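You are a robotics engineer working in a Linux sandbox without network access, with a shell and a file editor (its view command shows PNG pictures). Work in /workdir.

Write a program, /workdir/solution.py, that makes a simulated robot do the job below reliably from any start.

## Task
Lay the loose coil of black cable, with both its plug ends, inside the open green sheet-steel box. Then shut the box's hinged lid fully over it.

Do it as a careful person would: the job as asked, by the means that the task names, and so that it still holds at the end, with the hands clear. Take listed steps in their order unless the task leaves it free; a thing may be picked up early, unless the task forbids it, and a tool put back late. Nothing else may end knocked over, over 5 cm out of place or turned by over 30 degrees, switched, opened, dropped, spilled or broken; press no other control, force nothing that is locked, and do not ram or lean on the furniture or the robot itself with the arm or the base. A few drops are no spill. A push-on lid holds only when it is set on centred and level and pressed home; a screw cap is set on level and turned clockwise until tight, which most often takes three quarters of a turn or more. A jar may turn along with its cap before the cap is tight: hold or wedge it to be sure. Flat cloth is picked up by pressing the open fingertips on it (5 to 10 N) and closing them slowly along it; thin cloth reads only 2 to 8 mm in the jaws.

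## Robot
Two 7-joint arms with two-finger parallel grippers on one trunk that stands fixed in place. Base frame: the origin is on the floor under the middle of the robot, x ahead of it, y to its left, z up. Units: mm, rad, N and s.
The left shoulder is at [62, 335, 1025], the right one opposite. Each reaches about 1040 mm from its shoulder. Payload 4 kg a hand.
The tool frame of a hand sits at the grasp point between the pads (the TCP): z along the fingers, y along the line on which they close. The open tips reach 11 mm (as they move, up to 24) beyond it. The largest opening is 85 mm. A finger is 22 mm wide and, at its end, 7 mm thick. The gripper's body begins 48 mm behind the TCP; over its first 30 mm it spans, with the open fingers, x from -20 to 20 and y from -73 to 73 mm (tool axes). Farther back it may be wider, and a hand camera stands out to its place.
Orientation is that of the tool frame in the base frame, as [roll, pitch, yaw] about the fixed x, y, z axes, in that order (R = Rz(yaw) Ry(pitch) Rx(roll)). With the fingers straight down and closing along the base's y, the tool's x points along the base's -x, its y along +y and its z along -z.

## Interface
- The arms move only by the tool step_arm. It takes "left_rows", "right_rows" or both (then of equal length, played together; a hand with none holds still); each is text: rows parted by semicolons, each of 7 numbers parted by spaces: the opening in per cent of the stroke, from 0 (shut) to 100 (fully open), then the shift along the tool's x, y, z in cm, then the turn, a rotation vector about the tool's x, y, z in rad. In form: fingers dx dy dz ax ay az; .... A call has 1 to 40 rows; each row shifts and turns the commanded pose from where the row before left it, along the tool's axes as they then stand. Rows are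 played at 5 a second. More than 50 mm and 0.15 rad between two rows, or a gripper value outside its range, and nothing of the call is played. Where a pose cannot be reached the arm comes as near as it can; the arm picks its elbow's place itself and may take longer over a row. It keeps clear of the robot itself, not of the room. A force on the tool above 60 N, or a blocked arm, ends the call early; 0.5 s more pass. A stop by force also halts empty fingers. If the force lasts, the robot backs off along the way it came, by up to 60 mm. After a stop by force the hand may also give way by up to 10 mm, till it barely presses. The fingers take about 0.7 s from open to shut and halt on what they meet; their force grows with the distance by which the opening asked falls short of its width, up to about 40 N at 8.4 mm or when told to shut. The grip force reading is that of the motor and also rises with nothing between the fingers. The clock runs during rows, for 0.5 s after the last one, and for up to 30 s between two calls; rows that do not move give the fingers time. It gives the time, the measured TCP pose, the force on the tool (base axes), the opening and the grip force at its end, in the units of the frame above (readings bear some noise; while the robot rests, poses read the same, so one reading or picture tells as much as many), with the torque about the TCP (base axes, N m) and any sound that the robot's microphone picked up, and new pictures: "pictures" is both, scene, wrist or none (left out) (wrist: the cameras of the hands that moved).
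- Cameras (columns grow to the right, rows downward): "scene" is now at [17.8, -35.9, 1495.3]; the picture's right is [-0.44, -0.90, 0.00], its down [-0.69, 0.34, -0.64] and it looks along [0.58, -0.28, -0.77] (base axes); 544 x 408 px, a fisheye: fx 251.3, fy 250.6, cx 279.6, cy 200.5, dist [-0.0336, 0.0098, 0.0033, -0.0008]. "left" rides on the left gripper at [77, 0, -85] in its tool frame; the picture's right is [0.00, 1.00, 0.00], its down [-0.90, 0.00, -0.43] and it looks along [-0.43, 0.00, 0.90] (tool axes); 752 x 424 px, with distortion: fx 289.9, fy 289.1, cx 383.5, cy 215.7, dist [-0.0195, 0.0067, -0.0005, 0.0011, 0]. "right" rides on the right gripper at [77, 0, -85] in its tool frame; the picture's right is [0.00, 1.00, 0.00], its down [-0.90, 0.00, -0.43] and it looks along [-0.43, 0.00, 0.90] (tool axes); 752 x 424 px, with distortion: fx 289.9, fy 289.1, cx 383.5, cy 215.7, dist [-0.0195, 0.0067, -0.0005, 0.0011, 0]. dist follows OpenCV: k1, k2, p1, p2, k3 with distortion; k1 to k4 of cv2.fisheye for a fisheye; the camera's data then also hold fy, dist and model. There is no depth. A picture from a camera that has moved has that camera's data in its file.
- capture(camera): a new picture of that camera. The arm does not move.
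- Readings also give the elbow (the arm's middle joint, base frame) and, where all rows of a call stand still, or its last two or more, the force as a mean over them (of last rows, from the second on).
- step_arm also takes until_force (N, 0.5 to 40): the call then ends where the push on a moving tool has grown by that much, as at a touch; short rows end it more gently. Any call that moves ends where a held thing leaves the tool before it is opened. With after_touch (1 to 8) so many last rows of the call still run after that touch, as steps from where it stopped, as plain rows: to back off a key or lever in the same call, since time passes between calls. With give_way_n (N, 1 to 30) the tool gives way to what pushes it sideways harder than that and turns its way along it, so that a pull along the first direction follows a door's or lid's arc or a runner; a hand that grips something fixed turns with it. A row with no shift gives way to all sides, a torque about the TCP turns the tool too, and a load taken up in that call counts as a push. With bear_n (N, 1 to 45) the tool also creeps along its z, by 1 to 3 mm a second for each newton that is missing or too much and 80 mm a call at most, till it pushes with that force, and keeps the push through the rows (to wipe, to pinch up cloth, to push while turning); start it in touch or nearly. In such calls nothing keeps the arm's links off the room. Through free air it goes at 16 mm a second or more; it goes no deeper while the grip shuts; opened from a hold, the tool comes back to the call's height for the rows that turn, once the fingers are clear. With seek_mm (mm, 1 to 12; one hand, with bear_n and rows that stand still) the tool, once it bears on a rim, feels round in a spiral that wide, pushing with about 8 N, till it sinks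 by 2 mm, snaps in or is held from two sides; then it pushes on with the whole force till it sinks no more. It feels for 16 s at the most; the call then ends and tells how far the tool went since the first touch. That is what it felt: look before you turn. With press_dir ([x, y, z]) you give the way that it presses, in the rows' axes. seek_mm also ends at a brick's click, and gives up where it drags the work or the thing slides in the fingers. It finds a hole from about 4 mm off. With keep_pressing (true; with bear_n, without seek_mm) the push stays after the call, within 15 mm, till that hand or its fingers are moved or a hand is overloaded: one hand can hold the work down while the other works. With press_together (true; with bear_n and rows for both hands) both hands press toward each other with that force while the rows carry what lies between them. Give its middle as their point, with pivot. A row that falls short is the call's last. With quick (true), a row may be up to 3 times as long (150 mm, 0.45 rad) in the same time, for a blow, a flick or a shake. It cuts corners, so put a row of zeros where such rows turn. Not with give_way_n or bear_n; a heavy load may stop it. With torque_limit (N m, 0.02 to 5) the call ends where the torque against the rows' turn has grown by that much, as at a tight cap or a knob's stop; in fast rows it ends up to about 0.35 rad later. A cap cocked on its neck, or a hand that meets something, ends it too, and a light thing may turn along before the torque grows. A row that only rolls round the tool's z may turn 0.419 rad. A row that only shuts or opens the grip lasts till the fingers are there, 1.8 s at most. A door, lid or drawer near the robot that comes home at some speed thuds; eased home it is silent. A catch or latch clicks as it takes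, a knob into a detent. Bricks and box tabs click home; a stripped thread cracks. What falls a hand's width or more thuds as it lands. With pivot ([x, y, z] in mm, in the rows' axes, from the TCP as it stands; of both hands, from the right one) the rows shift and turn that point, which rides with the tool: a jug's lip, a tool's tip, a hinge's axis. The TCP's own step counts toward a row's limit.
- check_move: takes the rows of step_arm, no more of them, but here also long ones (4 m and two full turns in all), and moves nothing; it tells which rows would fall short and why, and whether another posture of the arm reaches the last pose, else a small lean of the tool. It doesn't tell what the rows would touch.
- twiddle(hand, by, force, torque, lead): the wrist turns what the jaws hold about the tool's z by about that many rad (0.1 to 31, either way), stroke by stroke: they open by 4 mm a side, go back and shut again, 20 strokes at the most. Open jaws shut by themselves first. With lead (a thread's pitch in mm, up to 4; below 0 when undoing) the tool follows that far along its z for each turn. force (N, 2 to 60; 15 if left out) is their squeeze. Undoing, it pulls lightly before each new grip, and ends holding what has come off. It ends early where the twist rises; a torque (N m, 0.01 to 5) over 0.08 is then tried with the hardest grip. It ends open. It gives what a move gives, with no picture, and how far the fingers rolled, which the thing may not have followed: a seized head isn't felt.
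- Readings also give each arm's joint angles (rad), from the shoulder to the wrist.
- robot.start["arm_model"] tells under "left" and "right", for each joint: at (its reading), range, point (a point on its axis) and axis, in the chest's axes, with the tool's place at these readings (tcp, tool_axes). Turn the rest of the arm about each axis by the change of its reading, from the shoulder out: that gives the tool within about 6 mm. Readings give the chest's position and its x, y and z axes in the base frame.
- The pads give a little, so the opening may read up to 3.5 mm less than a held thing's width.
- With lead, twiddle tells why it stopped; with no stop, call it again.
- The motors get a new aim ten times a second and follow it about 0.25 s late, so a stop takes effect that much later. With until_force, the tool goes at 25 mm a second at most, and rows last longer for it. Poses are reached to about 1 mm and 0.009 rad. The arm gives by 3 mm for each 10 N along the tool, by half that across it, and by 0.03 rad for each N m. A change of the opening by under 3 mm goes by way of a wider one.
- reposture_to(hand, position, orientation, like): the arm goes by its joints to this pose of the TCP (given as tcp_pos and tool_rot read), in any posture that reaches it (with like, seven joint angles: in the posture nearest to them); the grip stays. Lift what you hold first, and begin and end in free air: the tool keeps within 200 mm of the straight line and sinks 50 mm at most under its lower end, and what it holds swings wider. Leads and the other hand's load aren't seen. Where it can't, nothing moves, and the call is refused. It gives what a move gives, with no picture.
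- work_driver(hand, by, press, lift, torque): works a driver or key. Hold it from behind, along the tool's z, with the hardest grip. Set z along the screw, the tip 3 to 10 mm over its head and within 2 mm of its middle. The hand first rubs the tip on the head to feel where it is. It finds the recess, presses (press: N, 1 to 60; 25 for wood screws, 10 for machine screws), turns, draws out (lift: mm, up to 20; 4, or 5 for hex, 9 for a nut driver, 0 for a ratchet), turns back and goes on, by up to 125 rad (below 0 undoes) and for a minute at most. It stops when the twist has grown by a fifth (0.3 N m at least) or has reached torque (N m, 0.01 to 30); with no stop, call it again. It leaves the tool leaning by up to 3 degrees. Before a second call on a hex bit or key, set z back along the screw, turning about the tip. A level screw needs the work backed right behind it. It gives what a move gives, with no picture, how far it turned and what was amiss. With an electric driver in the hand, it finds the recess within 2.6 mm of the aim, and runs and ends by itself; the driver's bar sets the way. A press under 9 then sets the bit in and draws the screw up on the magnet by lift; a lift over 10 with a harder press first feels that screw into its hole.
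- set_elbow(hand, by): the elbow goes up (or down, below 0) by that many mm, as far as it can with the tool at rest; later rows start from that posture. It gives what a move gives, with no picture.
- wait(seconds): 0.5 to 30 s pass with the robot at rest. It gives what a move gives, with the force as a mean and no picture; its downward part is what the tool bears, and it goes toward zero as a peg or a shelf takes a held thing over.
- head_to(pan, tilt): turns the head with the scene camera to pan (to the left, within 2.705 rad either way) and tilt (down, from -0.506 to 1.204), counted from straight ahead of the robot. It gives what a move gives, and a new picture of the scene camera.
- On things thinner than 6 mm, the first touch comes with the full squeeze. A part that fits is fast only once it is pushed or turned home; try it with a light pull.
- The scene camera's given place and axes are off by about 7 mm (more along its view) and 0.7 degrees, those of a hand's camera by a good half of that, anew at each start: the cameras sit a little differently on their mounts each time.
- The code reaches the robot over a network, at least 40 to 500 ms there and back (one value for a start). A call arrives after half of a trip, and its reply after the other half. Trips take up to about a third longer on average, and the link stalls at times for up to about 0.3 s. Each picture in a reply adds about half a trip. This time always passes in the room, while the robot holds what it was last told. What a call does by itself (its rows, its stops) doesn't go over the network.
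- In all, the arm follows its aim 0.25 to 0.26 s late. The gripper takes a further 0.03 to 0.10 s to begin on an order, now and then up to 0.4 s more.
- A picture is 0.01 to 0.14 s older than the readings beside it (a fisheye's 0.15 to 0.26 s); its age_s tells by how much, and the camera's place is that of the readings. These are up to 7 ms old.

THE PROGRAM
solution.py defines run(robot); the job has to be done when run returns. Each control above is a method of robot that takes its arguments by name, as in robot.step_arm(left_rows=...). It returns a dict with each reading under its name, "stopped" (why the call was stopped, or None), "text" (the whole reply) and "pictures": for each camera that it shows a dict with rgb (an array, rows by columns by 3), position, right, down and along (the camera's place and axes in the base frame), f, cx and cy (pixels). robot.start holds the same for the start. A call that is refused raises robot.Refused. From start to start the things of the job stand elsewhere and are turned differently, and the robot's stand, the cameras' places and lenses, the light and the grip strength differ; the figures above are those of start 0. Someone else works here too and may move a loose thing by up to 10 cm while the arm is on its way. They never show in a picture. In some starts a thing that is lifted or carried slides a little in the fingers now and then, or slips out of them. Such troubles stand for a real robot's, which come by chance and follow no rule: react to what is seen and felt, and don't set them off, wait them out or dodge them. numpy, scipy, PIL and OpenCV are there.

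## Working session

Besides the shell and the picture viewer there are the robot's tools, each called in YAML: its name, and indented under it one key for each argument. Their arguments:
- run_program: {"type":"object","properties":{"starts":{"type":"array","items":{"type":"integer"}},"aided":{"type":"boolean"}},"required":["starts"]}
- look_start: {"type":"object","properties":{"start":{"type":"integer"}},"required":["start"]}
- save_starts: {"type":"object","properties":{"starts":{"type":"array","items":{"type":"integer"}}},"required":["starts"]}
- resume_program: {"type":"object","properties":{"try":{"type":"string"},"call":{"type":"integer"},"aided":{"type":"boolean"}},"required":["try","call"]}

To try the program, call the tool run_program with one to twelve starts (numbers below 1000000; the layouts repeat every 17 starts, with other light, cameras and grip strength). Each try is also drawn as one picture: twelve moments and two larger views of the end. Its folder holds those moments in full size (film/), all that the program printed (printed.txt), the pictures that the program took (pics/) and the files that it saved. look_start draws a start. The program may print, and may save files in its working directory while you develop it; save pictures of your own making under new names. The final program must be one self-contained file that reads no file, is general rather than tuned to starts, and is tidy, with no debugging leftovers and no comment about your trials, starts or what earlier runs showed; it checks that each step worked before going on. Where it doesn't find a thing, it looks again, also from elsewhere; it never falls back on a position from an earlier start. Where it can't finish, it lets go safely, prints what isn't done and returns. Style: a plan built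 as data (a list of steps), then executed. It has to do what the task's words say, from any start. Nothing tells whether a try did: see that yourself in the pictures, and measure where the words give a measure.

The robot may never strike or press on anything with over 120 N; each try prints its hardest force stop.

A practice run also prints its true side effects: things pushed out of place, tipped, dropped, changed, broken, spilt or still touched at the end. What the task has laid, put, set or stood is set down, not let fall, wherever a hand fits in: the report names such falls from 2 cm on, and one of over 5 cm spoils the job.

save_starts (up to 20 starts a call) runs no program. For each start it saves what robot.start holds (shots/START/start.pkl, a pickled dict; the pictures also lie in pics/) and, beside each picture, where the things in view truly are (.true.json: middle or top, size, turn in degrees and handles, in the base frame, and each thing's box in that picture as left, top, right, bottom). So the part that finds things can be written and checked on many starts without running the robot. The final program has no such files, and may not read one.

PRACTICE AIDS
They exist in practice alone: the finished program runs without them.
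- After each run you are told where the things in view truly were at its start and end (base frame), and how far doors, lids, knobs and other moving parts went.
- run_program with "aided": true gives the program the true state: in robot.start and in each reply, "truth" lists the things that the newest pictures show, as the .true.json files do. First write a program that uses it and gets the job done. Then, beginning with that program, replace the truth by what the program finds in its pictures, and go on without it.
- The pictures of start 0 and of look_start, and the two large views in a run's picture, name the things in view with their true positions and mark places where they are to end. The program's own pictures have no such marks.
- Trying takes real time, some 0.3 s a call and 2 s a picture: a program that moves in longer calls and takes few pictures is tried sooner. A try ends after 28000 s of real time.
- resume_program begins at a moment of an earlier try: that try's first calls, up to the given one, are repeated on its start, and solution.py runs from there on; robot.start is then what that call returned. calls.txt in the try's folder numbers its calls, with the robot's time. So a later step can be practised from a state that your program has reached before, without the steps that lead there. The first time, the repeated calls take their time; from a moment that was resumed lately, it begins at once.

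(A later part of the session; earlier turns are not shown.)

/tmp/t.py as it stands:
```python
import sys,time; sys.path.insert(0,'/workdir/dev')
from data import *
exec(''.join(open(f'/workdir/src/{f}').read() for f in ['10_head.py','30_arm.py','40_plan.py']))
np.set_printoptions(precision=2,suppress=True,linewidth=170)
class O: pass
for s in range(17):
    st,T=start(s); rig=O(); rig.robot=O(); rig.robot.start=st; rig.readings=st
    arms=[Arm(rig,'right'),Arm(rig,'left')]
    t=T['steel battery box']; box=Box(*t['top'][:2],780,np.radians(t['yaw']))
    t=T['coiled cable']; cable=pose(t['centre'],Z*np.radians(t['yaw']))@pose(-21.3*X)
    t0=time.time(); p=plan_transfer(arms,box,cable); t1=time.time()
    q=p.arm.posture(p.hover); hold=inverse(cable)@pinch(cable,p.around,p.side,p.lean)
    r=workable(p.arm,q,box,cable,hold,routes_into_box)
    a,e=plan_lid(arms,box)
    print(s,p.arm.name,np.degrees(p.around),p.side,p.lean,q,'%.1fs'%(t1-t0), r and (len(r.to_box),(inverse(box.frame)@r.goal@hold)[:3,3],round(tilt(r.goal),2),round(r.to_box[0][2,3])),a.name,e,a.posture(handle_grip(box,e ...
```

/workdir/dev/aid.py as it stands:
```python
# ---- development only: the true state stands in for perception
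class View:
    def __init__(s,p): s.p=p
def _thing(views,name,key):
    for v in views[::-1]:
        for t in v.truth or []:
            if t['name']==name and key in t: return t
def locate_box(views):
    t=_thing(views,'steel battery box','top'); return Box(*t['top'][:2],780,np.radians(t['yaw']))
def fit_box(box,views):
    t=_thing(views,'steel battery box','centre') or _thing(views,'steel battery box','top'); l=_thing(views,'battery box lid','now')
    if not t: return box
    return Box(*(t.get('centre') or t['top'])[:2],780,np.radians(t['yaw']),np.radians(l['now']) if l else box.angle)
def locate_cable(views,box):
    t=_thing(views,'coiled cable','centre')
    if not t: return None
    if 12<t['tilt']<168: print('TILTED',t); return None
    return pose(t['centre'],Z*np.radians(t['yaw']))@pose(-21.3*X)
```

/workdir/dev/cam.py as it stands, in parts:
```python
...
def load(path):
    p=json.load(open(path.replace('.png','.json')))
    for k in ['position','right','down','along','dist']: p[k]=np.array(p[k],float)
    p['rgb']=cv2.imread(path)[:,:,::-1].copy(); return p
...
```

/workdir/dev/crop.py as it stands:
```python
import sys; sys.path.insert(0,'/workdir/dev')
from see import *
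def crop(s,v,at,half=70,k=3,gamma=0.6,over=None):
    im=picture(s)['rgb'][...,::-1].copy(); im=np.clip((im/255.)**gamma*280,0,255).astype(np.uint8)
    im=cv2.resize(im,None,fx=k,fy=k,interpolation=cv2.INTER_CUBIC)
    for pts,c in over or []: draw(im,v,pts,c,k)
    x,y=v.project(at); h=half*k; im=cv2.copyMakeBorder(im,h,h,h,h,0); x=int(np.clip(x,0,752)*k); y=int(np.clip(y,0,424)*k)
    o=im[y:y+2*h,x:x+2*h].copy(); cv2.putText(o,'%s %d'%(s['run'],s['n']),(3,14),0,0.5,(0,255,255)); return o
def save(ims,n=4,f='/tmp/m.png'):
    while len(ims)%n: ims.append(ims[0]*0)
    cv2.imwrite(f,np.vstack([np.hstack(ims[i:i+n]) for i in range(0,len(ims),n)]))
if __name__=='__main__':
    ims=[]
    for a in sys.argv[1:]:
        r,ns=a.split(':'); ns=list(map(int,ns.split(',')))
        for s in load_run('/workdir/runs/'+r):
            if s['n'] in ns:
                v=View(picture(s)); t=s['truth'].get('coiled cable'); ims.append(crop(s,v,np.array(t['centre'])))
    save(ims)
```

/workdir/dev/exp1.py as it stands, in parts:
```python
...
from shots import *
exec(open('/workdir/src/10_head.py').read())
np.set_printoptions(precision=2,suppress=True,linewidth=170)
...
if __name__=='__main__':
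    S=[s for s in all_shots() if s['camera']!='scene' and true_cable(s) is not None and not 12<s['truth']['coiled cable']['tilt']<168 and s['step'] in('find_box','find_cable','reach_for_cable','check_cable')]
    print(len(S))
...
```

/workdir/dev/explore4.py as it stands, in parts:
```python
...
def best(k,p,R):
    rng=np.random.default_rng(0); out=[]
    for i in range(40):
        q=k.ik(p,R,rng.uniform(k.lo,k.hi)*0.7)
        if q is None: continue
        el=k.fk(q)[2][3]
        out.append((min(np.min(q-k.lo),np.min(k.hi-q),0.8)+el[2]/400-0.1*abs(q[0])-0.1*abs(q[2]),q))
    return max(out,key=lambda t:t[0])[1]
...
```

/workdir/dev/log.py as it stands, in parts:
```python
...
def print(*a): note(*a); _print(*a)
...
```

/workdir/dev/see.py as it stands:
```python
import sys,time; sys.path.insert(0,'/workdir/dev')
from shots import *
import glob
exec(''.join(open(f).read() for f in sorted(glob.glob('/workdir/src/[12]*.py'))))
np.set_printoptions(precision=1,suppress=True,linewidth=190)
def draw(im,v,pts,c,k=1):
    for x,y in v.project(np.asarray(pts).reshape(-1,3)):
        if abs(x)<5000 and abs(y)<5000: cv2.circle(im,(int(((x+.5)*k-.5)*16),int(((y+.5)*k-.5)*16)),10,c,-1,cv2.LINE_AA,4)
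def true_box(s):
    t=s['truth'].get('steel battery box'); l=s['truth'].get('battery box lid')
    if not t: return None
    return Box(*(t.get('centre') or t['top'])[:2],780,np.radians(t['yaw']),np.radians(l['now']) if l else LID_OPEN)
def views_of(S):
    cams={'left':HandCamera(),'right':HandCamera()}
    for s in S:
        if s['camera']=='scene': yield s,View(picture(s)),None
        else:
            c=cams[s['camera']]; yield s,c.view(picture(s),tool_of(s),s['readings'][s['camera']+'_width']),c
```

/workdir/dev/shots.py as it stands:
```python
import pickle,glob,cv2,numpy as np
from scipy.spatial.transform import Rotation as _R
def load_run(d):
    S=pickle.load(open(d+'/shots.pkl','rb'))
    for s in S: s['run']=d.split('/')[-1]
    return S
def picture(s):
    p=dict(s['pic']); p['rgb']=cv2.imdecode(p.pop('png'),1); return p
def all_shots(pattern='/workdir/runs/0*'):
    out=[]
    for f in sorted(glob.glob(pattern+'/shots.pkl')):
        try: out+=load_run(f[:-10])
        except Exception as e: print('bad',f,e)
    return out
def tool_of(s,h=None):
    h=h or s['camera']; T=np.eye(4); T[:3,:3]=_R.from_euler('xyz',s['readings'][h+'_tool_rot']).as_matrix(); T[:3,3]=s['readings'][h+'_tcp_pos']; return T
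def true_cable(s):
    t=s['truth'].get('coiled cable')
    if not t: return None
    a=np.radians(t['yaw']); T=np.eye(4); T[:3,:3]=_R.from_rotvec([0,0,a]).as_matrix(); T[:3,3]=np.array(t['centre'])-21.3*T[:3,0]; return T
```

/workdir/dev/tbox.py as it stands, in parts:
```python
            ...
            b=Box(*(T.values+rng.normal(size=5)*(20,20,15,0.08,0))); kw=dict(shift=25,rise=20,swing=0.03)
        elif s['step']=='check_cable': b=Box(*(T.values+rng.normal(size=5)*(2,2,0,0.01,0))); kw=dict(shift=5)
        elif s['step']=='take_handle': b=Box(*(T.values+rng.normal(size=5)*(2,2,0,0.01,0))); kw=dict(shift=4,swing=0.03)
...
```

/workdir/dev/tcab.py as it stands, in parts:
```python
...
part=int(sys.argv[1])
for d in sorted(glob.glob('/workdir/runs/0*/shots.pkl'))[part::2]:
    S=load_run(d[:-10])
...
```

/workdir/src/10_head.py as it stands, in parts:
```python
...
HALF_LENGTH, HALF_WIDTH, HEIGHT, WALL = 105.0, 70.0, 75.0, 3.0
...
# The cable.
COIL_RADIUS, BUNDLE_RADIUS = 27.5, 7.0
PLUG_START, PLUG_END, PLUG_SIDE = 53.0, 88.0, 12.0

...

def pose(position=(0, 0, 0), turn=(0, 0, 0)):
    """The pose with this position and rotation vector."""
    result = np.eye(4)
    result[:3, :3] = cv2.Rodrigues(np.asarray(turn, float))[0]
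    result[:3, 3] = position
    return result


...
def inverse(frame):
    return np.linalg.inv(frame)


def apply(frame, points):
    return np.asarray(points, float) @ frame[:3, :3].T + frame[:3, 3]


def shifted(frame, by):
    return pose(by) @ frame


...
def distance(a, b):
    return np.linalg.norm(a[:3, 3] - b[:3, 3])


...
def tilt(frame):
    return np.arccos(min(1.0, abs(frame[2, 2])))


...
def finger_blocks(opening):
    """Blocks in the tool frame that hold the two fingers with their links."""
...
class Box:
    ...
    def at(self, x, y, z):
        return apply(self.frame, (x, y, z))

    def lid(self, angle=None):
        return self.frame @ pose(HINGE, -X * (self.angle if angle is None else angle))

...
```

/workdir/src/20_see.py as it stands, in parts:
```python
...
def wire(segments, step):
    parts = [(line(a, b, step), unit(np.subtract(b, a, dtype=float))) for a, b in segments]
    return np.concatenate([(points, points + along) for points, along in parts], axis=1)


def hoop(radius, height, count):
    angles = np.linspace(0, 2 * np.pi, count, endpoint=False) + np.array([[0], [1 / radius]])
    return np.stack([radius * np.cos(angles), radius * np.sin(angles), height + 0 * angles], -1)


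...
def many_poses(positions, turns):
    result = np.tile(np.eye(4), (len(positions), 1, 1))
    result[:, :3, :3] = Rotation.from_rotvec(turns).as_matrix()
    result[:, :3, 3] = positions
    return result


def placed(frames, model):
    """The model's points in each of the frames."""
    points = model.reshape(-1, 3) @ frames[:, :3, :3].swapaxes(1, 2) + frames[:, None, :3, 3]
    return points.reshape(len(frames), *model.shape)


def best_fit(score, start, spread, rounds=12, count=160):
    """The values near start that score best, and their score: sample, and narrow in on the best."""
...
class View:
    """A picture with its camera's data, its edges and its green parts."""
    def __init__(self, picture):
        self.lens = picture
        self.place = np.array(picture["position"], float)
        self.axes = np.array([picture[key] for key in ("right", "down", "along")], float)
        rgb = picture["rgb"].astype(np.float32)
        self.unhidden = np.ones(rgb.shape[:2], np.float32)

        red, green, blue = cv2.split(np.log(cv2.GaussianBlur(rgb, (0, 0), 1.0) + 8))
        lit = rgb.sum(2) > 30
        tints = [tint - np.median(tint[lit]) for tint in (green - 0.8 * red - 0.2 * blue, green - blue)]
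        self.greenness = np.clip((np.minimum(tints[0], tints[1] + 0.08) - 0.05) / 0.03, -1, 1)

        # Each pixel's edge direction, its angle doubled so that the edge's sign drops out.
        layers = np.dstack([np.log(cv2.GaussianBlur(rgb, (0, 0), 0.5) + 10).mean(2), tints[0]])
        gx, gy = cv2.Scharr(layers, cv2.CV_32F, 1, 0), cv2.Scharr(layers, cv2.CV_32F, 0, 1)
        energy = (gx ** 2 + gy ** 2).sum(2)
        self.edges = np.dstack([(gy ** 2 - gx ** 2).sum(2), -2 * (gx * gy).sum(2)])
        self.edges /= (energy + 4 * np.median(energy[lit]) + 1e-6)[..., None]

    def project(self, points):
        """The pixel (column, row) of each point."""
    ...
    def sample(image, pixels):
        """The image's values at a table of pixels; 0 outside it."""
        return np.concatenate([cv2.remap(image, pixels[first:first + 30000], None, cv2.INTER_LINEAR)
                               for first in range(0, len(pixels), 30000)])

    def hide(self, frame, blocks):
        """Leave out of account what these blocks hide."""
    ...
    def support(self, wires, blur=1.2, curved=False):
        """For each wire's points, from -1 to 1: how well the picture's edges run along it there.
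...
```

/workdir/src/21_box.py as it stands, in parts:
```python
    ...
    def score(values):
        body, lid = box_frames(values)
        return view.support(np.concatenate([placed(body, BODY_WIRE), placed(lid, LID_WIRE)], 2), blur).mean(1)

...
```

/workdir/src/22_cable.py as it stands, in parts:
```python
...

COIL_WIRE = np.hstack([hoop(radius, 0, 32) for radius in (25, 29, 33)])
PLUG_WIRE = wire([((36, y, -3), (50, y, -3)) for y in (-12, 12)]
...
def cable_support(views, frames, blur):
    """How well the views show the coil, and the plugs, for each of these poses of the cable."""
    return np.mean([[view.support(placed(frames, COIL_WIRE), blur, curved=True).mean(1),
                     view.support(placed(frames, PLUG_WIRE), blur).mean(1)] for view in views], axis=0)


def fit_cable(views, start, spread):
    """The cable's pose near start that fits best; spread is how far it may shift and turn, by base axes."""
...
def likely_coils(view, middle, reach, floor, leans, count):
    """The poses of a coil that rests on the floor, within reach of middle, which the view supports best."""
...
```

View /tmp/m.png

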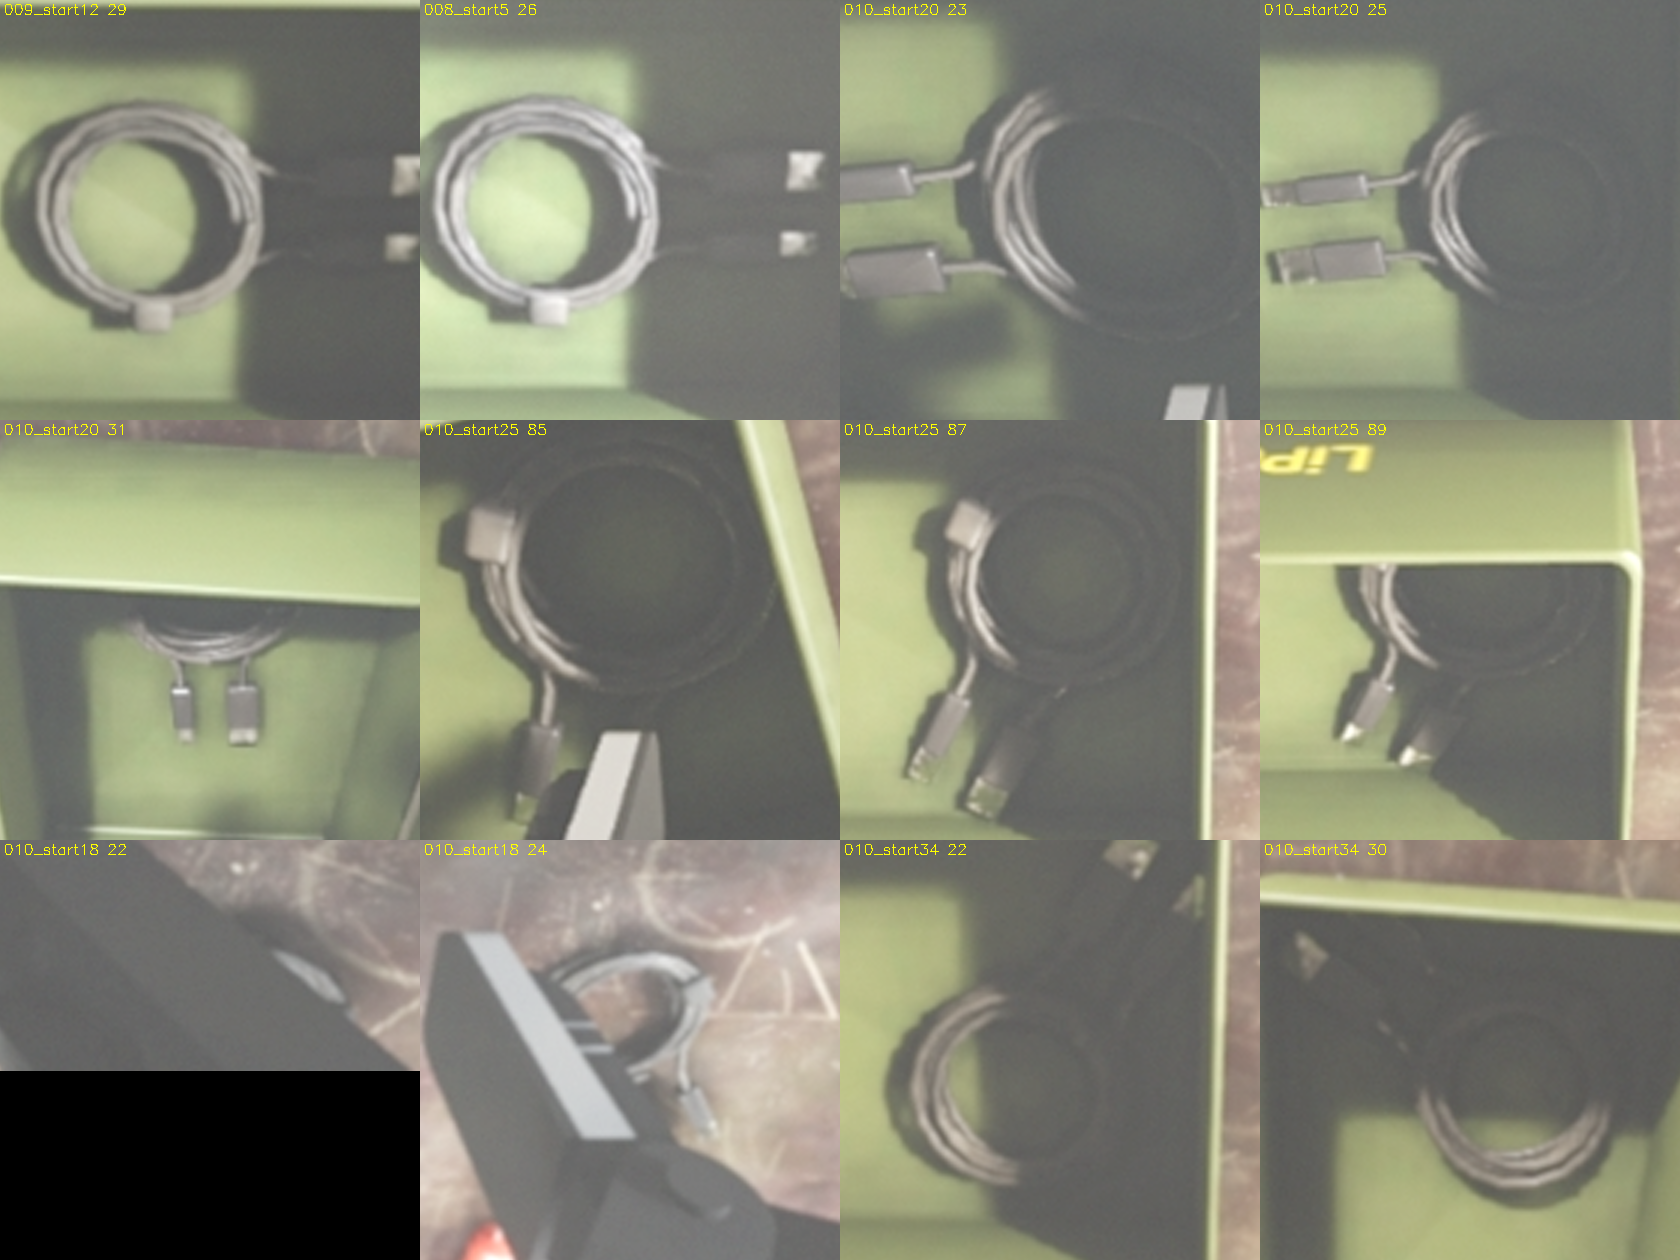

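```bash
cd /workdir; cat > dev/exp2.py <<'E'
import sys; sys.path.insert(0,'/workdir/dev')
from see import *
import pickle,os
if not os.path.exists('/tmp/set.pkl'):
    hard={'009_start12':[29],'008_start5':[26],'010_start20':[23,25,27,33],'010_start25':[85,87,95],'010_start34':[22,24,28,30],'010_start33':[68,70,72],'009_start11':[2],'010_start19':[2,3],'010_start22':[2,3],'010_start27':[2],'008_start2':[2,7],'010_start18':[7,32]}
    out=[]
    for d in sorted(glob.glob('/workdir/runs/0*/shots.pkl')):
        S=load_run(d[:-10]); r=S[0]['run']
        for i,(s,v,c) in enumerate(views_of(S)):
            C=true_cable(s)
            if s['n'] in hard.get(r,[]) and C is not None: out.append((s,c.shift.copy(),'hard'))
            elif C is not None and c and r<'010' and s['step'] in('find_cable','check_cable') and s['n']%3==0: out.append((s,c.shift.copy(),'easy'))
    pickle.dump(out,open('/tmp/set.pkl','wb'))
SET=pickle.load(open('/tmp/set.pkl','rb'))
def edges(rgb,s0,k,win,kl,pn,cw):
    rgb=rgb.astype(np.float32); lit=rgb.sum(2)>30
    red,green,blue=cv2.split(np.log(cv2.GaussianBlur(rgb,(0,0),max(1.0,s0))+8))
    layers=np.dstack([np.log(cv2.GaussianBlur(rgb,(0,0),s0)+10).mean(2),cw*(green-0.8*red-0.2*blue)])
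    gx,gy=cv2.Scharr(layers,cv2.CV_32F,1,0),cv2.Scharr(layers,cv2.CV_32F,0,1)
    e=(gx**2+gy**2).sum(2); E=np.dstack([(gy**2-gx**2).sum(2),-2*(gx*gy).sum(2)])
    fl=k*np.median(e[lit])
    if win: fl=np.minimum(fl,kl*np.exp(cv2.GaussianBlur(np.log(e+1e-6),(0,0),win)))
    return E/(e+fl+1e-6)[...,None]
part=int(sys.argv[1])
for par in [(0.5,4,0,0,0,1),(0.5,4,6,1,0,1),(0.5,4,6,3,0,1),(0.9,4,6,1,0,1),(0.9,4,6,3,0,1),(0.9,4,6,2,0,2),(0.7,4,4,2,0,1.5),(0.7,0.3,0,0,0,1.5)][part::2]:
    res=[]
    for s,sh,kind in SET:
        p=picture(s); v=View(p); v.edges=edges(p['rgb'],*par); T=tool_of(s); v.place+=T[:3,:3]@sh; v.hide(T,finger_blocks(s['readings'][s['camera']+'_width']))
        C=true_cable(s)@pose(3.5*X)
        if s['truth']['coiled cable']['tilt']>90: C=C@pose(turn=X*np.pi)
        F=fit_cable([v],C,(2,2,0,0,0,0.03)); a=cable_support([v],F[None],1.2)[:,0]
        ks=[k for k in likely_coils(v,C[:3,3],200,C[2,3]-7,LEANS[:1],5) if distance(k,C)>22]
        f=max([cable_support([v],k[None],1.2)[0,0] for k in ks]+[0.05])
        sp=cable_support([v],F@SPINS,1.5)[1]; ang=np.repeat(np.arange(0,360,4),2); fp=sp[(ang>25)&(ang<335)].max()
        res.append((a[0],f,a[1],fp,kind=='hard'))
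    r=np.array(res); np.set_printoptions(precision=2)
    for h in (0,1):
        q=r[r[:,4]==h]; print(par,'hard' if h else 'easy',len(q),'coil',np.percentile(q[:,0],[0,25,50]),'false',np.percentile(q[:,1],[50,100]),'wrong',(q[:,0]<q[:,1]).sum(),'plug',np.percentile(q[:,2],[0,25,50]),'falseplug',np.percentile(q[:,3],[50,100]),'wrong',(q[:,2]<q[:,3]).sum(),flush=True)
E
export OMP_NUM_THREADS=1 OPENBLAS_NUM_THREADS=1; python dev/exp2.py 9 ; python dev/exp2.py 0 > /tmp/o0 2>&1 & python dev/exp2.py 1 > /tmp/o1 2>&1; wait; cat /tmp/o0 /tmp/o1
```

```text
Still running in the background as job /tmp/bash_jobs.1000/09327df0a7b7 (pid 3373).
```

```bash
cat /tmp/o0 /tmp/o1
```

```text
(0.5, 4, 0, 0, 0, 1) easy 9 coil [0.54 0.57 0.58] false [0.22 0.26] wrong 0 plug [0.42 0.47 0.49] falseplug [0.09 0.1 ] wrong 0
(0.5, 4, 0, 0, 0, 1) hard 26 coil [0.24 0.28 0.33] false [0.24 0.32] wrong 4 plug [0.03 0.2  0.33] falseplug [0.08 0.18] wrong 3
(0.5, 4, 6, 3, 0, 1) easy 9 coil [0.54 0.57 0.58] false [0.2  0.27] wrong 0 plug [0.42 0.47 0.49] falseplug [0.09 0.1 ] wrong 0
(0.5, 4, 6, 3, 0, 1) hard 26 coil [0.26 0.29 0.35] false [0.24 0.32] wrong 2 plug [0.04 0.21 0.34] falseplug [0.08 0.18] wrong 3
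(0.9, 4, 6, 3, 0, 1) easy 9 coil [0.51 0.56 0.59] false [0.22 0.28] wrong 0 plug [0.4  0.46 0.46] falseplug [0.08 0.1 ] wrong 0
(0.9, 4, 6, 3, 0, 1) hard 26 coil [0.26 0.29 0.34] false [0.26 0.41] wrong 5 plug [0.02 0.22 0.35] falseplug [0.09 0.2 ] wrong 3
(0.7, 4, 4, 2, 0, 1.5) easy 9 coil [0.52 0.57 0.6 ] false [0.2  0.27] wrong 0 plug [0.42 0.48 0.49] falseplug [0.09 0.1 ] wrong 0
(0.7, 4, 4, 2, 0, 1.5) hard 26 coil [0.27 0.3  0.35] false [0.25 0.31] wrong 2 plug [0.04 0.21 0.35] falseplug [0.09 0.19] wrong 3
(0.5, 4, 6, 1, 0, 1) easy 9 coil [0.54 0.57 0.59] false [0.2  0.28] wrong 0 plug [0.42 0.47 0.5 ] falseplug [0.1  0.12] wrong 0
(0.5, 4, 6, 1, 0, 1) hard 26 coil [0.3  0.33 0.36] false [0.25 0.32] wrong 0 plug [0.04 0.22 0.36] falseplug [0.1  0.24] wrong 3
(0.9, 4, 6, 1, 0, 1) easy 9 coil [0.51 0.56 0.59] false [0.22 0.3 ] wrong 0 plug [0.41 0.46 0.46] falseplug [0.1  0.12] wrong 0
(0.9, 4, 6, 1, 0, 1) hard 26 coil [0.27 0.34 0.37] false [0.28 0.41] wrong 1 plug [0.05 0.22 0.37] falseplug [0.1  0.25] wrong 3
(0.9, 4, 6, 2, 0, 2) easy 9 coil [0.51 0.56 0.59] false [0.22 0.26] wrong 0 plug [0.42 0.46 0.49] falseplug [0.09 0.1 ] wrong 0
(0.9, 4, 6, 2, 0, 2) hard 26 coil [0.24 0.28 0.34] false [0.26 0.38] wrong 5 plug [0.03 0.2  0.35] falseplug [0.09 0.19] wrong 3
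(0.7, 0.3, 0, 0, 0, 1.5) easy 9 coil [0.57 0.65 0.67] false [0.27 0.38] wrong 0 plug [0.49 0.55 0.56] falseplug [0.13 0.17] wrong 0
(0.7, 0.3, 0, 0, 0, 1.5) hard 26 coil [0.33 0.39 0.43] false [0.33 0.47] wrong 7 plug [0.05 0.28 0.4 ] falseplug [0.13 0.34] wrong 5
```

```bash
cd /workdir; python - <<'E'
import re
s=open('src/20_see.py').read()
s=s.replace("""        self.edges /= (energy + 4 * np.median(energy[lit]) + 1e-6)[..., None]
""","""        usual = np.exp(cv2.GaussianBlur(np.log(energy + 1e-6), (0, 0), 6))
        self.edges /= (energy + np.minimum(usual, 4 * np.median(energy[lit])) + 1e-6)[..., None]
""")
open('src/20_see.py','w').write(s)
E
cat > /tmp/cal.py <<'E'
import sys; sys.path.insert(0,'/workdir/dev')
from see import *
V=[];H=[]
for d in sorted(glob.glob('/workdir/runs/0*/shots.pkl')):
    S=load_run(d[:-10]); prev=None
    for s,v,c in views_of(S):
        C=true_cable(s)
        if c is None or C is None: continue
        tl=s['truth']['coiled cable']['tilt']
        if s['hold'] is not None and prev is None and tl<2 and s['readings'][s['camera']+'_width']>10:
            T=inverse(C)@tool_of(s); H.append(np.r_[T[:2,3],T[:2,1]])
        prev=s['hold']
        dist=np.linalg.norm(v.place-C[:3,3])
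        if s['hold'] is None and tl==0 and 170<dist<330 and s['run']<'010' and s['step']!='pinch_cable':
            v.blurred=cv2.GaussianBlur(v.edges,(0,0),0.8); V.append((v,C))
H=np.array(H); n=H[:,2:]*np.sign((H[:,:2]*H[:,2:]).sum(1))[:,None]
A=np.c_[n,np.ones(len(n))]; b=(H[:,:2]*n).sum(1); x=np.linalg.lstsq(A,b,rcond=None)[0]; print(len(H),'collision centre, R',x,'res',np.std(A@x-b),'arounds',sorted(set(np.degrees(np.arctan2(n[:,1],n[:,0])).round(-1))))
print(len(V))
def sc(w): return np.mean([v.support(apply(C,w)[None],1.0).mean() for v,C in V])
from scipy.optimize import minimize
for name,w in (('coil',COIL_WIRE),('leads',PLUG_WIRE[:,:12]),('plug sides',PLUG_WIRE[:,12:64]),('plug ends',PLUG_WIRE[:,64:])):
    r=minimize(lambda d:-sc(w+d),[2.,0,0],method='Nelder-Mead',options=dict(initial_simplex=np.array([2.,0,0])+np.vstack([np.zeros(3),np.eye(3)*2]),xatol=0.3,fatol=0.003)); print(name,r.x,'%.2f'%-r.fun)
for z in (-4,0,4,7): print('z',z,[ '%d:%.2f'%(r,sc(hoop(r,z,32)+2.5*X)) for r in range(19,41,2)])
E
OMP_NUM_THREADS=1 python /tmp/cal.py
```

```text
61 collision centre, R [ 1.8  0.  29.4] res 0.3538616531967967 arounds [np.float64(-180.0), np.float64(-160.0), np.float64(-130.0), np.float64(110.0), np.float64(130.0), np.float64(140.0), np.float64(150.0), np.float64(180.0)]
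65
coil [ 0.6  2.  -1.8] 0.56
leads [ 3.1 -0.2 -2.4] 0.51
plug sides [ 4.5 -0.1 -2.7] 0.47
plug ends [ 5.3 -0.1 -0.2] 0.21
z -4 ['19:0.30', '21:0.30', '23:0.36', '25:0.50', '27:0.56', '29:0.57', '31:0.55', '33:0.55', '35:0.54', '37:0.40', '39:0.25']
z 0 ['19:0.27', '21:0.26', '23:0.39', '25:0.55', '27:0.59', '29:0.56', '31:0.55', '33:0.53', '35:0.48', '37:0.34', '39:0.20']
z 4 ['19:0.24', '21:0.29', '23:0.41', '25:0.54', '27:0.59', '29:0.56', '31:0.53', '33:0.49', '35:0.41', '37:0.29', '39:0.17']
z 7 ['19:0.26', '21:0.33', '23:0.41', '25:0.50', '27:0.56', '29:0.56', '31:0.51', '33:0.45', '35:0.36', '37:0.25', '39:0.16']
```

```bash
cd /workdir; sed -i 's/-21.3\*T/-19.5*T/' dev/shots.py; sed -i 's/-21.3\*X/-19.5*X/' dev/aid.py /tmp/t.py
python - <<'E'
s=open('src/22_cable.py').read()
a=s.index('COIL_WIRE ='); b=s.index('SPINS =')
s=s[:a]+'''COIL_WIRE = np.hstack([hoop(radius, 0, 32) for radius in (25.5, 29.5, 33.5)])
PLUG_WIRE = wire([((38, y, -5), (51, y, -5)) for y in (-12, 12)]
                 + [((53, y, -4), (86, y, -4)) for y in (-16, -8, 6, 18)]
                 + [((x, low, -2), (x, high, -2)) for x in (53, 74, 86) for low, high in ((-14, -10), (8, 16))], 3)
'''+s[b:]
open('src/22_cable.py','w').write(s)
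E
cat > dev/ttilt.py <<'E'
import sys; sys.path.insert(0,'/workdir/dev')
from crop import *
cases={'010_start23':[31,33,35,39],'010_start27':[23,25,27,31],'010_start19':[31,33,35,39],'010_start22':[140,142,144,148]}
ims=[]
for r,ns in cases.items():
    for s,v,c in views_of(load_run('/workdir/runs/'+r)):
        if s['n'] in ns: ims.append(crop(s,v,np.array(s['truth']['coiled cable']['centre']),half=100,k=2,gamma=0.7)); print(r,s['n'],s['truth']['coiled cable']['centre'],s['truth']['coiled cable']['tilt'],apply(inverse(true_box(s).frame),s['truth']['coiled cable']['centre']))
save(ims)
E
python dev/ttilt.py | awk 'NR%4==0'
```

```text
010_start23 39 [611.0, -65.0, 833.0] 64 [-122.3    6.4   53. ]
010_start27 31 [599.0, -49.0, 825.0] 47 [-142.1    9.2   45. ]
010_start19 39 [583.0, -9.0, 833.0] 90 [-131.5   25.5   53. ]
010_start22 148 [634.0, 34.0, 811.0] 90 [-129.2   94.9   31. ]
```

View /tmp/m.png

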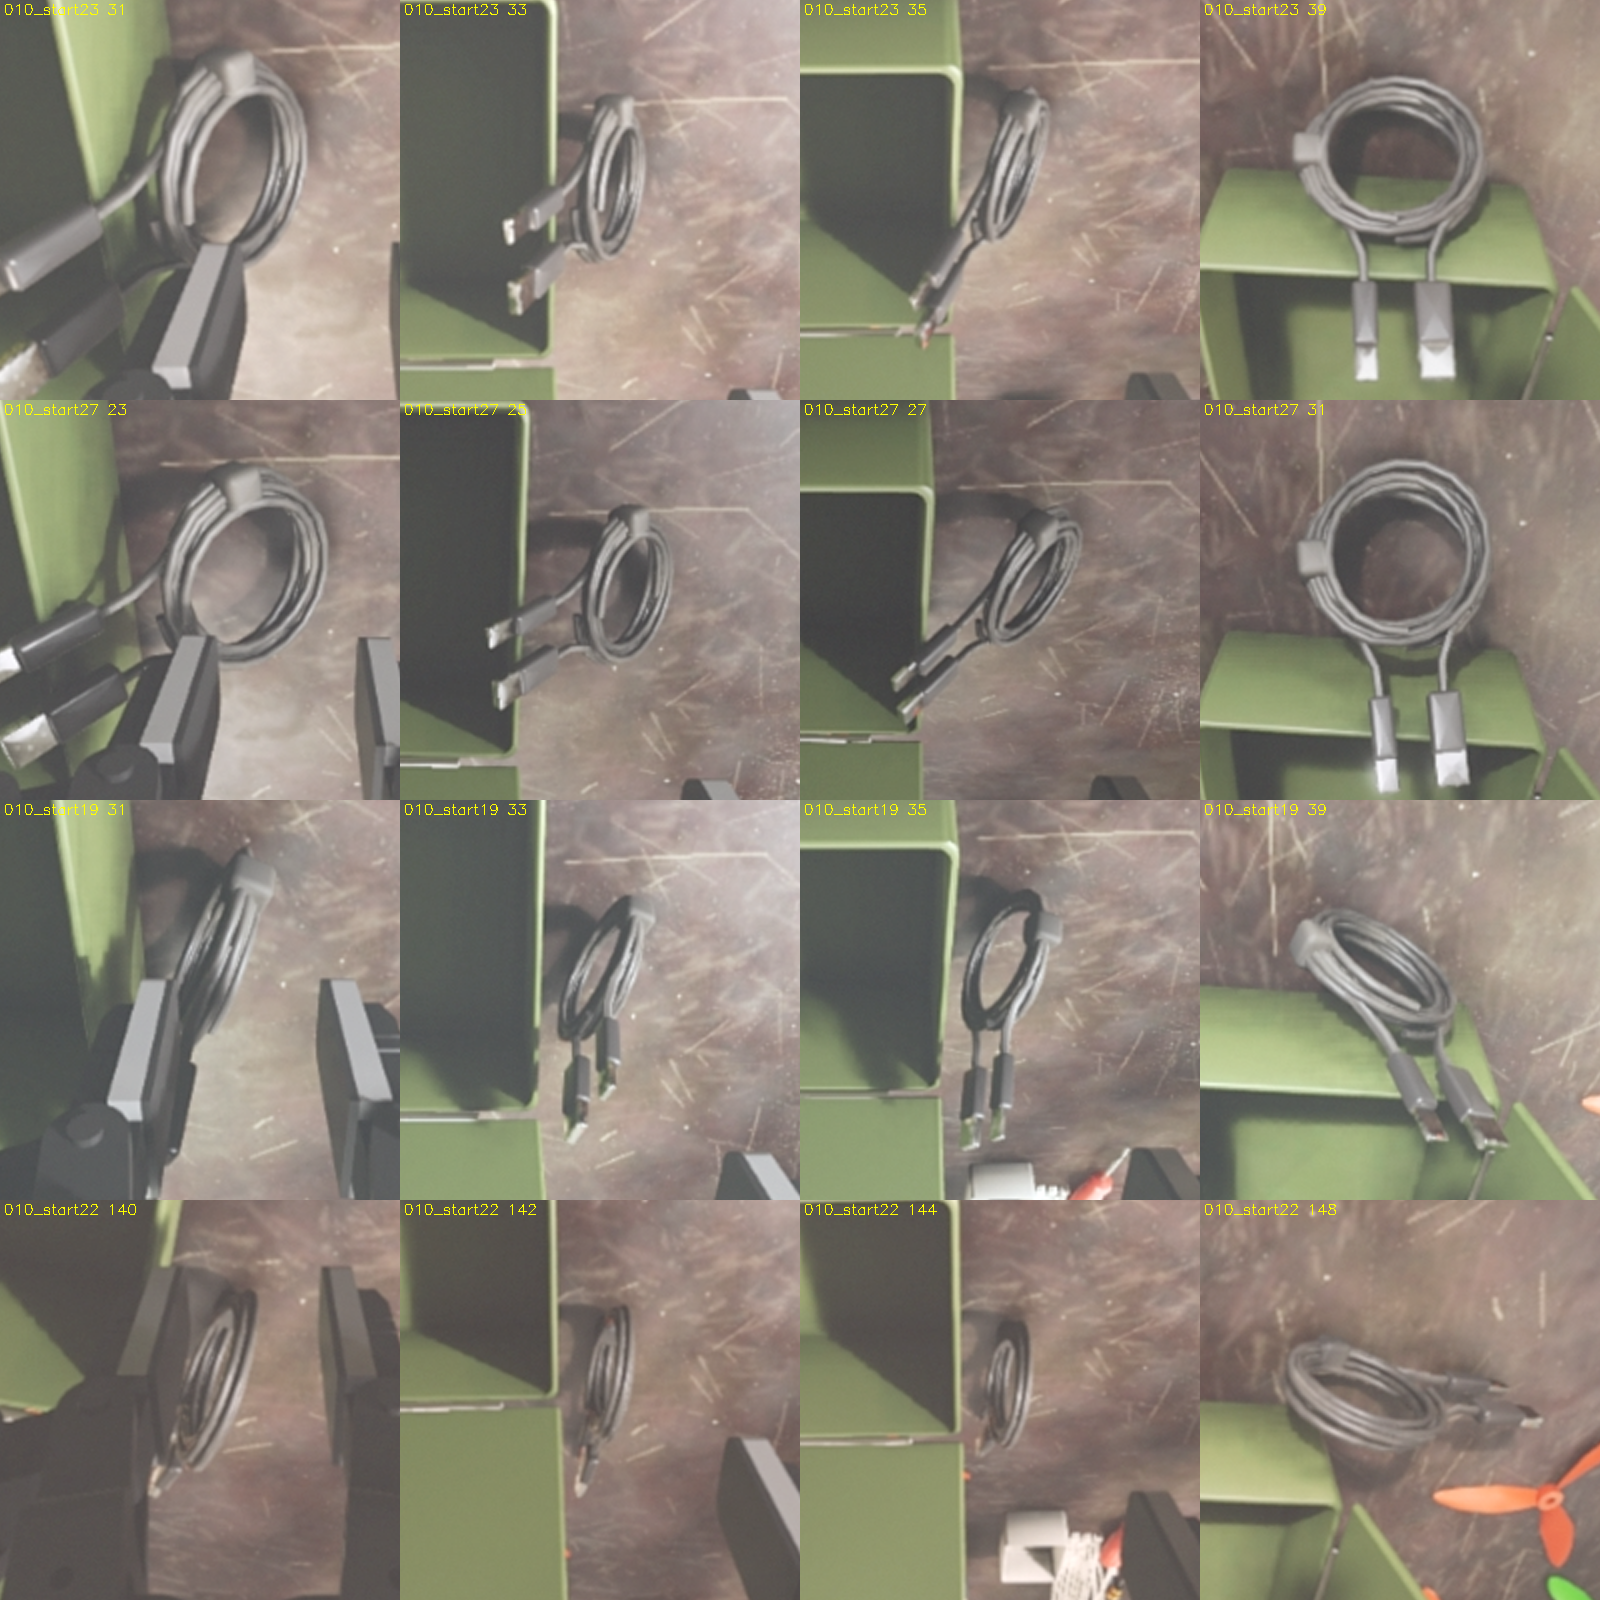

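```bash
cd /workdir; python - <<'E'
s=open('src/10_head.py').read()
s=s.replace("COIL_RADIUS, BUNDLE_RADIUS = 27.5, 7.0\nPLUG_START, PLUG_END, PLUG_SIDE = 53.0, 88.0, 12.0","COIL_RADIUS, BUNDLE_RADIUS, PLUG_END = 29.5, 7.0, 87.0")
s=s.replace('''    def lid(self, angle=None):''','''    def floor(self, points):
        """The height of what lies under each point: the box's floor or the bench."""
        inside = np.abs(apply(inverse(self.frame), points)[..., :2]) < (HALF_LENGTH, HALF_WIDTH)
        return self.bench + WALL * inside.all(-1)

    def lid(self, angle=None):''')
open('src/10_head.py','w').write(s)
E
cat > src/22_cable.py <<'E'
# ---------------------------------------------------------------- finding the cable

COIL_WIRE = np.hstack([hoop(COIL_RADIUS + out, 0, 32) for out in (-4, 0, 4)])
PLUG_WIRE = wire([((38, y, -5), (51, y, -5)) for y in (-12, 12)]
                 + [((53, y, -4), (86, y, -4)) for y in (-16, -8, 6, 18)]
                 + [((x, y1, -2), (x, y2, -2)) for x in (53, 74, 86) for y1, y2 in ((-14, -10), (8, 16))], 3)
SPINS = np.array([pose(turn=Z * spin) @ pose(turn=X * flip)
                  for spin, flip in product(np.radians(np.arange(0, 360, 4)), (0, np.pi))])
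FLAT = [np.zeros(3)]
ANY_LEAN = FLAT + [lean * toward(bearing) for lean, count in ((0.45, 7), (0.75, 12), (1.05, 18), (1.3, 20), (1.55, 20))
                   for bearing in np.linspace(0, 2 * np.pi, count, endpoint=False)]


def shown(views, frames, model, blur=1.2, curved=False):
    """For each frame: how well the views show the model there, as far as nothing hides it."""
    wires = placed(frames, model)
    support = sum(view.support(wires, blur, curved).mean(1) for view in views)
    in_sight = sum(view.sample(view.unhidden, view.project(wires[:, 0, ::4])).mean(1) for view in views)
    return support / np.maximum(in_sight, 0.6 * len(views))


def cable_score(views, frames, blur=1.2):
    return shown(views, frames, COIL_WIRE, blur, curved=True) * (1 + shown(views, frames, PLUG_WIRE, blur))


def fit_cable(views, start, spread, pivot):
    """The cable near start that the views show best, and its score.

    spread tells how far it may shift along the base's axes, and turn about them at the pivot.
    """
    def frames(steps):
        values = steps * spread
        return many_poses(values[:, :3] + pivot, values[:, 3:]) @ shifted(start, -pivot)

    steps = np.zeros(6)
    for blur, share in ((2.0, 1), (1.0, 0.4)):
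        steps, _ = best_fit(lambda tried: cable_score(views, frames(tried), blur) - 0.004 * (tried ** 2).sum(1),
                            steps, np.full(6, share), rounds=8)
    return frames(steps[None])[0], cable_score(views, frames(steps[None]))[0]


def follow_cable(views, cable, shift=5):
    """The resting cable, fitted anew near where it was thought to be, and its score."""
    free = float(tilt(cable) > 0.01)
    return fit_cable(views, cable, (shift, shift, shift * free, 0.15 * free, 0.15 * free, 0.1), cable[:3, 3])


def likely_coils(view, box, middle, reach, leans):
    """The poses of a resting coil, within reach of middle, that the view supports best."""
    steps = np.arange(-reach, reach, 4.0)
    spots = middle + steps[:, None, None] * X + steps[:, None] * Y
    found = []
    for lean in leans:
        spots[..., 2] = box.floor(spots) + BUNDLE_RADIUS + COIL_RADIUS * np.sin(np.linalg.norm(lean))
        seen = view.sample(view.unhidden, view.project(spots)) > 0
        scores, coil = np.zeros(seen.shape), apply(pose(turn=lean), COIL_WIRE)
        if seen.any():
            scores[seen] = np.concatenate([view.support(part[:, None, None] + coil, curved=True).mean(1)
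                                           for part in np.array_split(spots[seen], 1 + seen.sum() // 2000)])
        peaks = (scores == maximum_filter(scores, 7)) & (scores > 0.1)
        found += [(score, pose(spot, lean)) for score, spot in zip(scores[peaks], spots[peaks])]
    return [coil for _, coil in sorted(found, key=lambda entry: -entry[0])[:8 + len(leans)]]


def locate_cable(views, box, middle, reach, leans):
    """The cable, wherever within reach of middle the views show it best, and its score."""
    coils = []
    for view in views:
        for coil in likely_coils(view, box, middle, reach, leans):
            ray = view.place - coil[:3, 3]
            coils += [shifted(coil, ray * rise / ray[2]) for rise in (range(0, 61, 10) if tilt(coil) > 0.01 else [0])]
    if not coils:
        return None, 0.0
    coils = np.array(coils)
    coils = coils[np.argsort(-shown(views, coils, COIL_WIRE, curved=True))[:8 + len(leans) // 4]]
    cables = np.array([spun[cable_score(views, spun, 1.5).argmax()] for spun in coils[:, None] @ SPINS])
    fits = [follow_cable(views, cable) for cable in cables[np.argsort(-cable_score(views, cables))[:2 + len(leans) // 20]]]
    return max(fits, key=lambda fit: fit[1] * (1 if tilt(fit[0]) > 0.01 else 1.15))
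E
python - <<'E'
s=open('/workdir/src/10_head.py').read()
s=s.replace('''def pose(position''','''def toward(bearing):
    return np.cos(bearing) * X + np.sin(bearing) * Y


def pose(position''',1)
open('/workdir/src/10_head.py','w').write(s)
E
cat > dev/ttilt.py <<'E'
import sys; sys.path.insert(0,'/workdir/dev')
from crop import *
cases=[('010_start23',[33,39]),('010_start27',[25,31]),('010_start19',[33,39]),('010_start22',[142,148]),('010_start20',[25,31]),('010_start25',[87,93]),('010_start34',[22,28]),('010_start33',[70,76]),('010_start23',[33,35]),('010_start27',[25,27]),('010_start19',[33,35]),('010_start22',[142,144])]
part=int(sys.argv[1]); ims=[]
for r,ns in cases[part::2]:
    SV=[(s,v) for s,v,c in views_of(load_run('/workdir/runs/'+r)) if s['n'] in ns]; vs=[v for s,v in SV]; s=SV[0][0]; box=true_box(s); t=s['truth']['coiled cable']
    t0=time.time(); F,sf=locate_cable(vs[:1],box,box.at(-105,0,0),300,FLAT); t1=time.time()
    C,sc=locate_cable(vs,box,box.at(-105,0,0),130,ANY_LEAN)
    print(r,ns,'true tilt',t['tilt'],'| flat %.2f off %.0f | any %.2f tilt %.0f'%(sf,np.linalg.norm(apply(F,19.5*X)-t['centre']),sc,np.degrees(tilt(C))),apply(C,19.5*X)-t['centre'],'%.1fs %.1fs'%(t1-t0,time.time()-t1),flush=True)
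    for s,v in SV: ims.append(crop(s,v,np.array(t['centre']),half=100,k=2,gamma=0.7,over=[(apply(C,np.hstack([COIL_WIRE[:,32:64],PLUG_WIRE])[0]),(0,255,255))]))
save(ims,f='/tmp/m%d.png'%part)
E
export OMP_NUM_THREADS=1 OPENBLAS_NUM_THREADS=1; python dev/ttilt.py 0 > /tmp/o0 2>&1 & python dev/ttilt.py 1 > /tmp/o1 2>&1; wait; cat /tmp/o0 /tmp/o1
```

```text
010_start23 [33, 39] true tilt 64 | flat 0.40 off 317 | any 0.66 tilt 62 [-2.   0.7  2.1] 2.9s 33.9s
010_start19 [33, 39] true tilt 90 | flat 0.37 off 330 | any 0.45 tilt 89 [ 3.   0.4 -9.6] 1.4s 23.0s
010_start20 [25, 31] true tilt 0 | flat 0.49 off 1 | any 0.38 tilt 59 [-33.7  -7.2  76. ] 1.7s 25.3s
010_start34 [22, 28] true tilt 0 | flat 0.49 off 3 | any 0.42 tilt 15 [-1.1 -1.7 17.8] 1.5s 21.1s
010_start23 [33, 35] true tilt 64 | flat 0.40 off 317 | any 0.32 tilt 63 [  57.8 -108.6   -4.9] 1.0s 22.4s
010_start19 [33, 35] true tilt 90 | flat 0.37 off 330 | any 0.46 tilt 89 [ 2.8 -1.3 -2.9] 1.0s 21.2s
010_start27 [25, 31] true tilt 47 | flat 0.35 off 322 | any 0.82 tilt 45 [-0.7  2.5  6.5] 1.8s 35.1s
010_start22 [142, 148] true tilt 90 | flat 0.40 off 262 | any 0.29 tilt 90 [ 54.7 -92.9   7.2] 1.2s 25.4s
010_start25 [87, 93] true tilt 0 | flat 0.45 off 5 | any 0.32 tilt 88 [69.6 27.4 29.8] 1.4s 22.0s
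010_start33 [70, 76] true tilt 0 | flat 0.48 off 5 | any 0.35 tilt 74 [32.2  1.7  4.6] 1.0s 20.3s
010_start27 [25, 27] true tilt 47 | flat 0.35 off 322 | any 0.58 tilt 44 [-0.7  3.8  4.3] 1.6s 21.9s
010_start22 [142, 144] true tilt 90 | flat 0.40 off 262 | any 0.35 tilt 75 [-17.8 -47.4 -12.2] 1.3s 25.0s
```

```bash
cd /workdir; cat > /tmp/fp.py <<'E'
import sys; sys.path.insert(0,'/workdir/dev')
from crop import *
cases=[('010_start23',[33,39]),('010_start27',[25,31]),('010_start19',[33,39]),('010_start22',[142,148]),('010_start34',[30]),('010_start18',[24,26,28])]
ims=[]
for r,ns in cases:
    for s,v,c in views_of(load_run('/workdir/runs/'+r)):
        if s['n'] not in ns: continue
        box=true_box(s); C,sf=locate_cable([v],box,box.at(-105,0,0),300,FLAT)
        im=crop(s,v,C[:3,3],half=100,k=2,gamma=0.7,over=[(apply(C,np.hstack([COIL_WIRE[:,32:64],PLUG_WIRE])[0]),(0,255,255))])
        cv2.putText(im,'%.2f coil %.2f plug %.2f'%(sf,shown([v],C[None],COIL_WIRE,curved=True)[0],shown([v],C[None],PLUG_WIRE)[0]),(3,34),0,0.5,(0,255,255)); ims.append(im)
save(ims)
E
OMP_NUM_THREADS=1 python /tmp/fp.py
```

```text
(no output)
```

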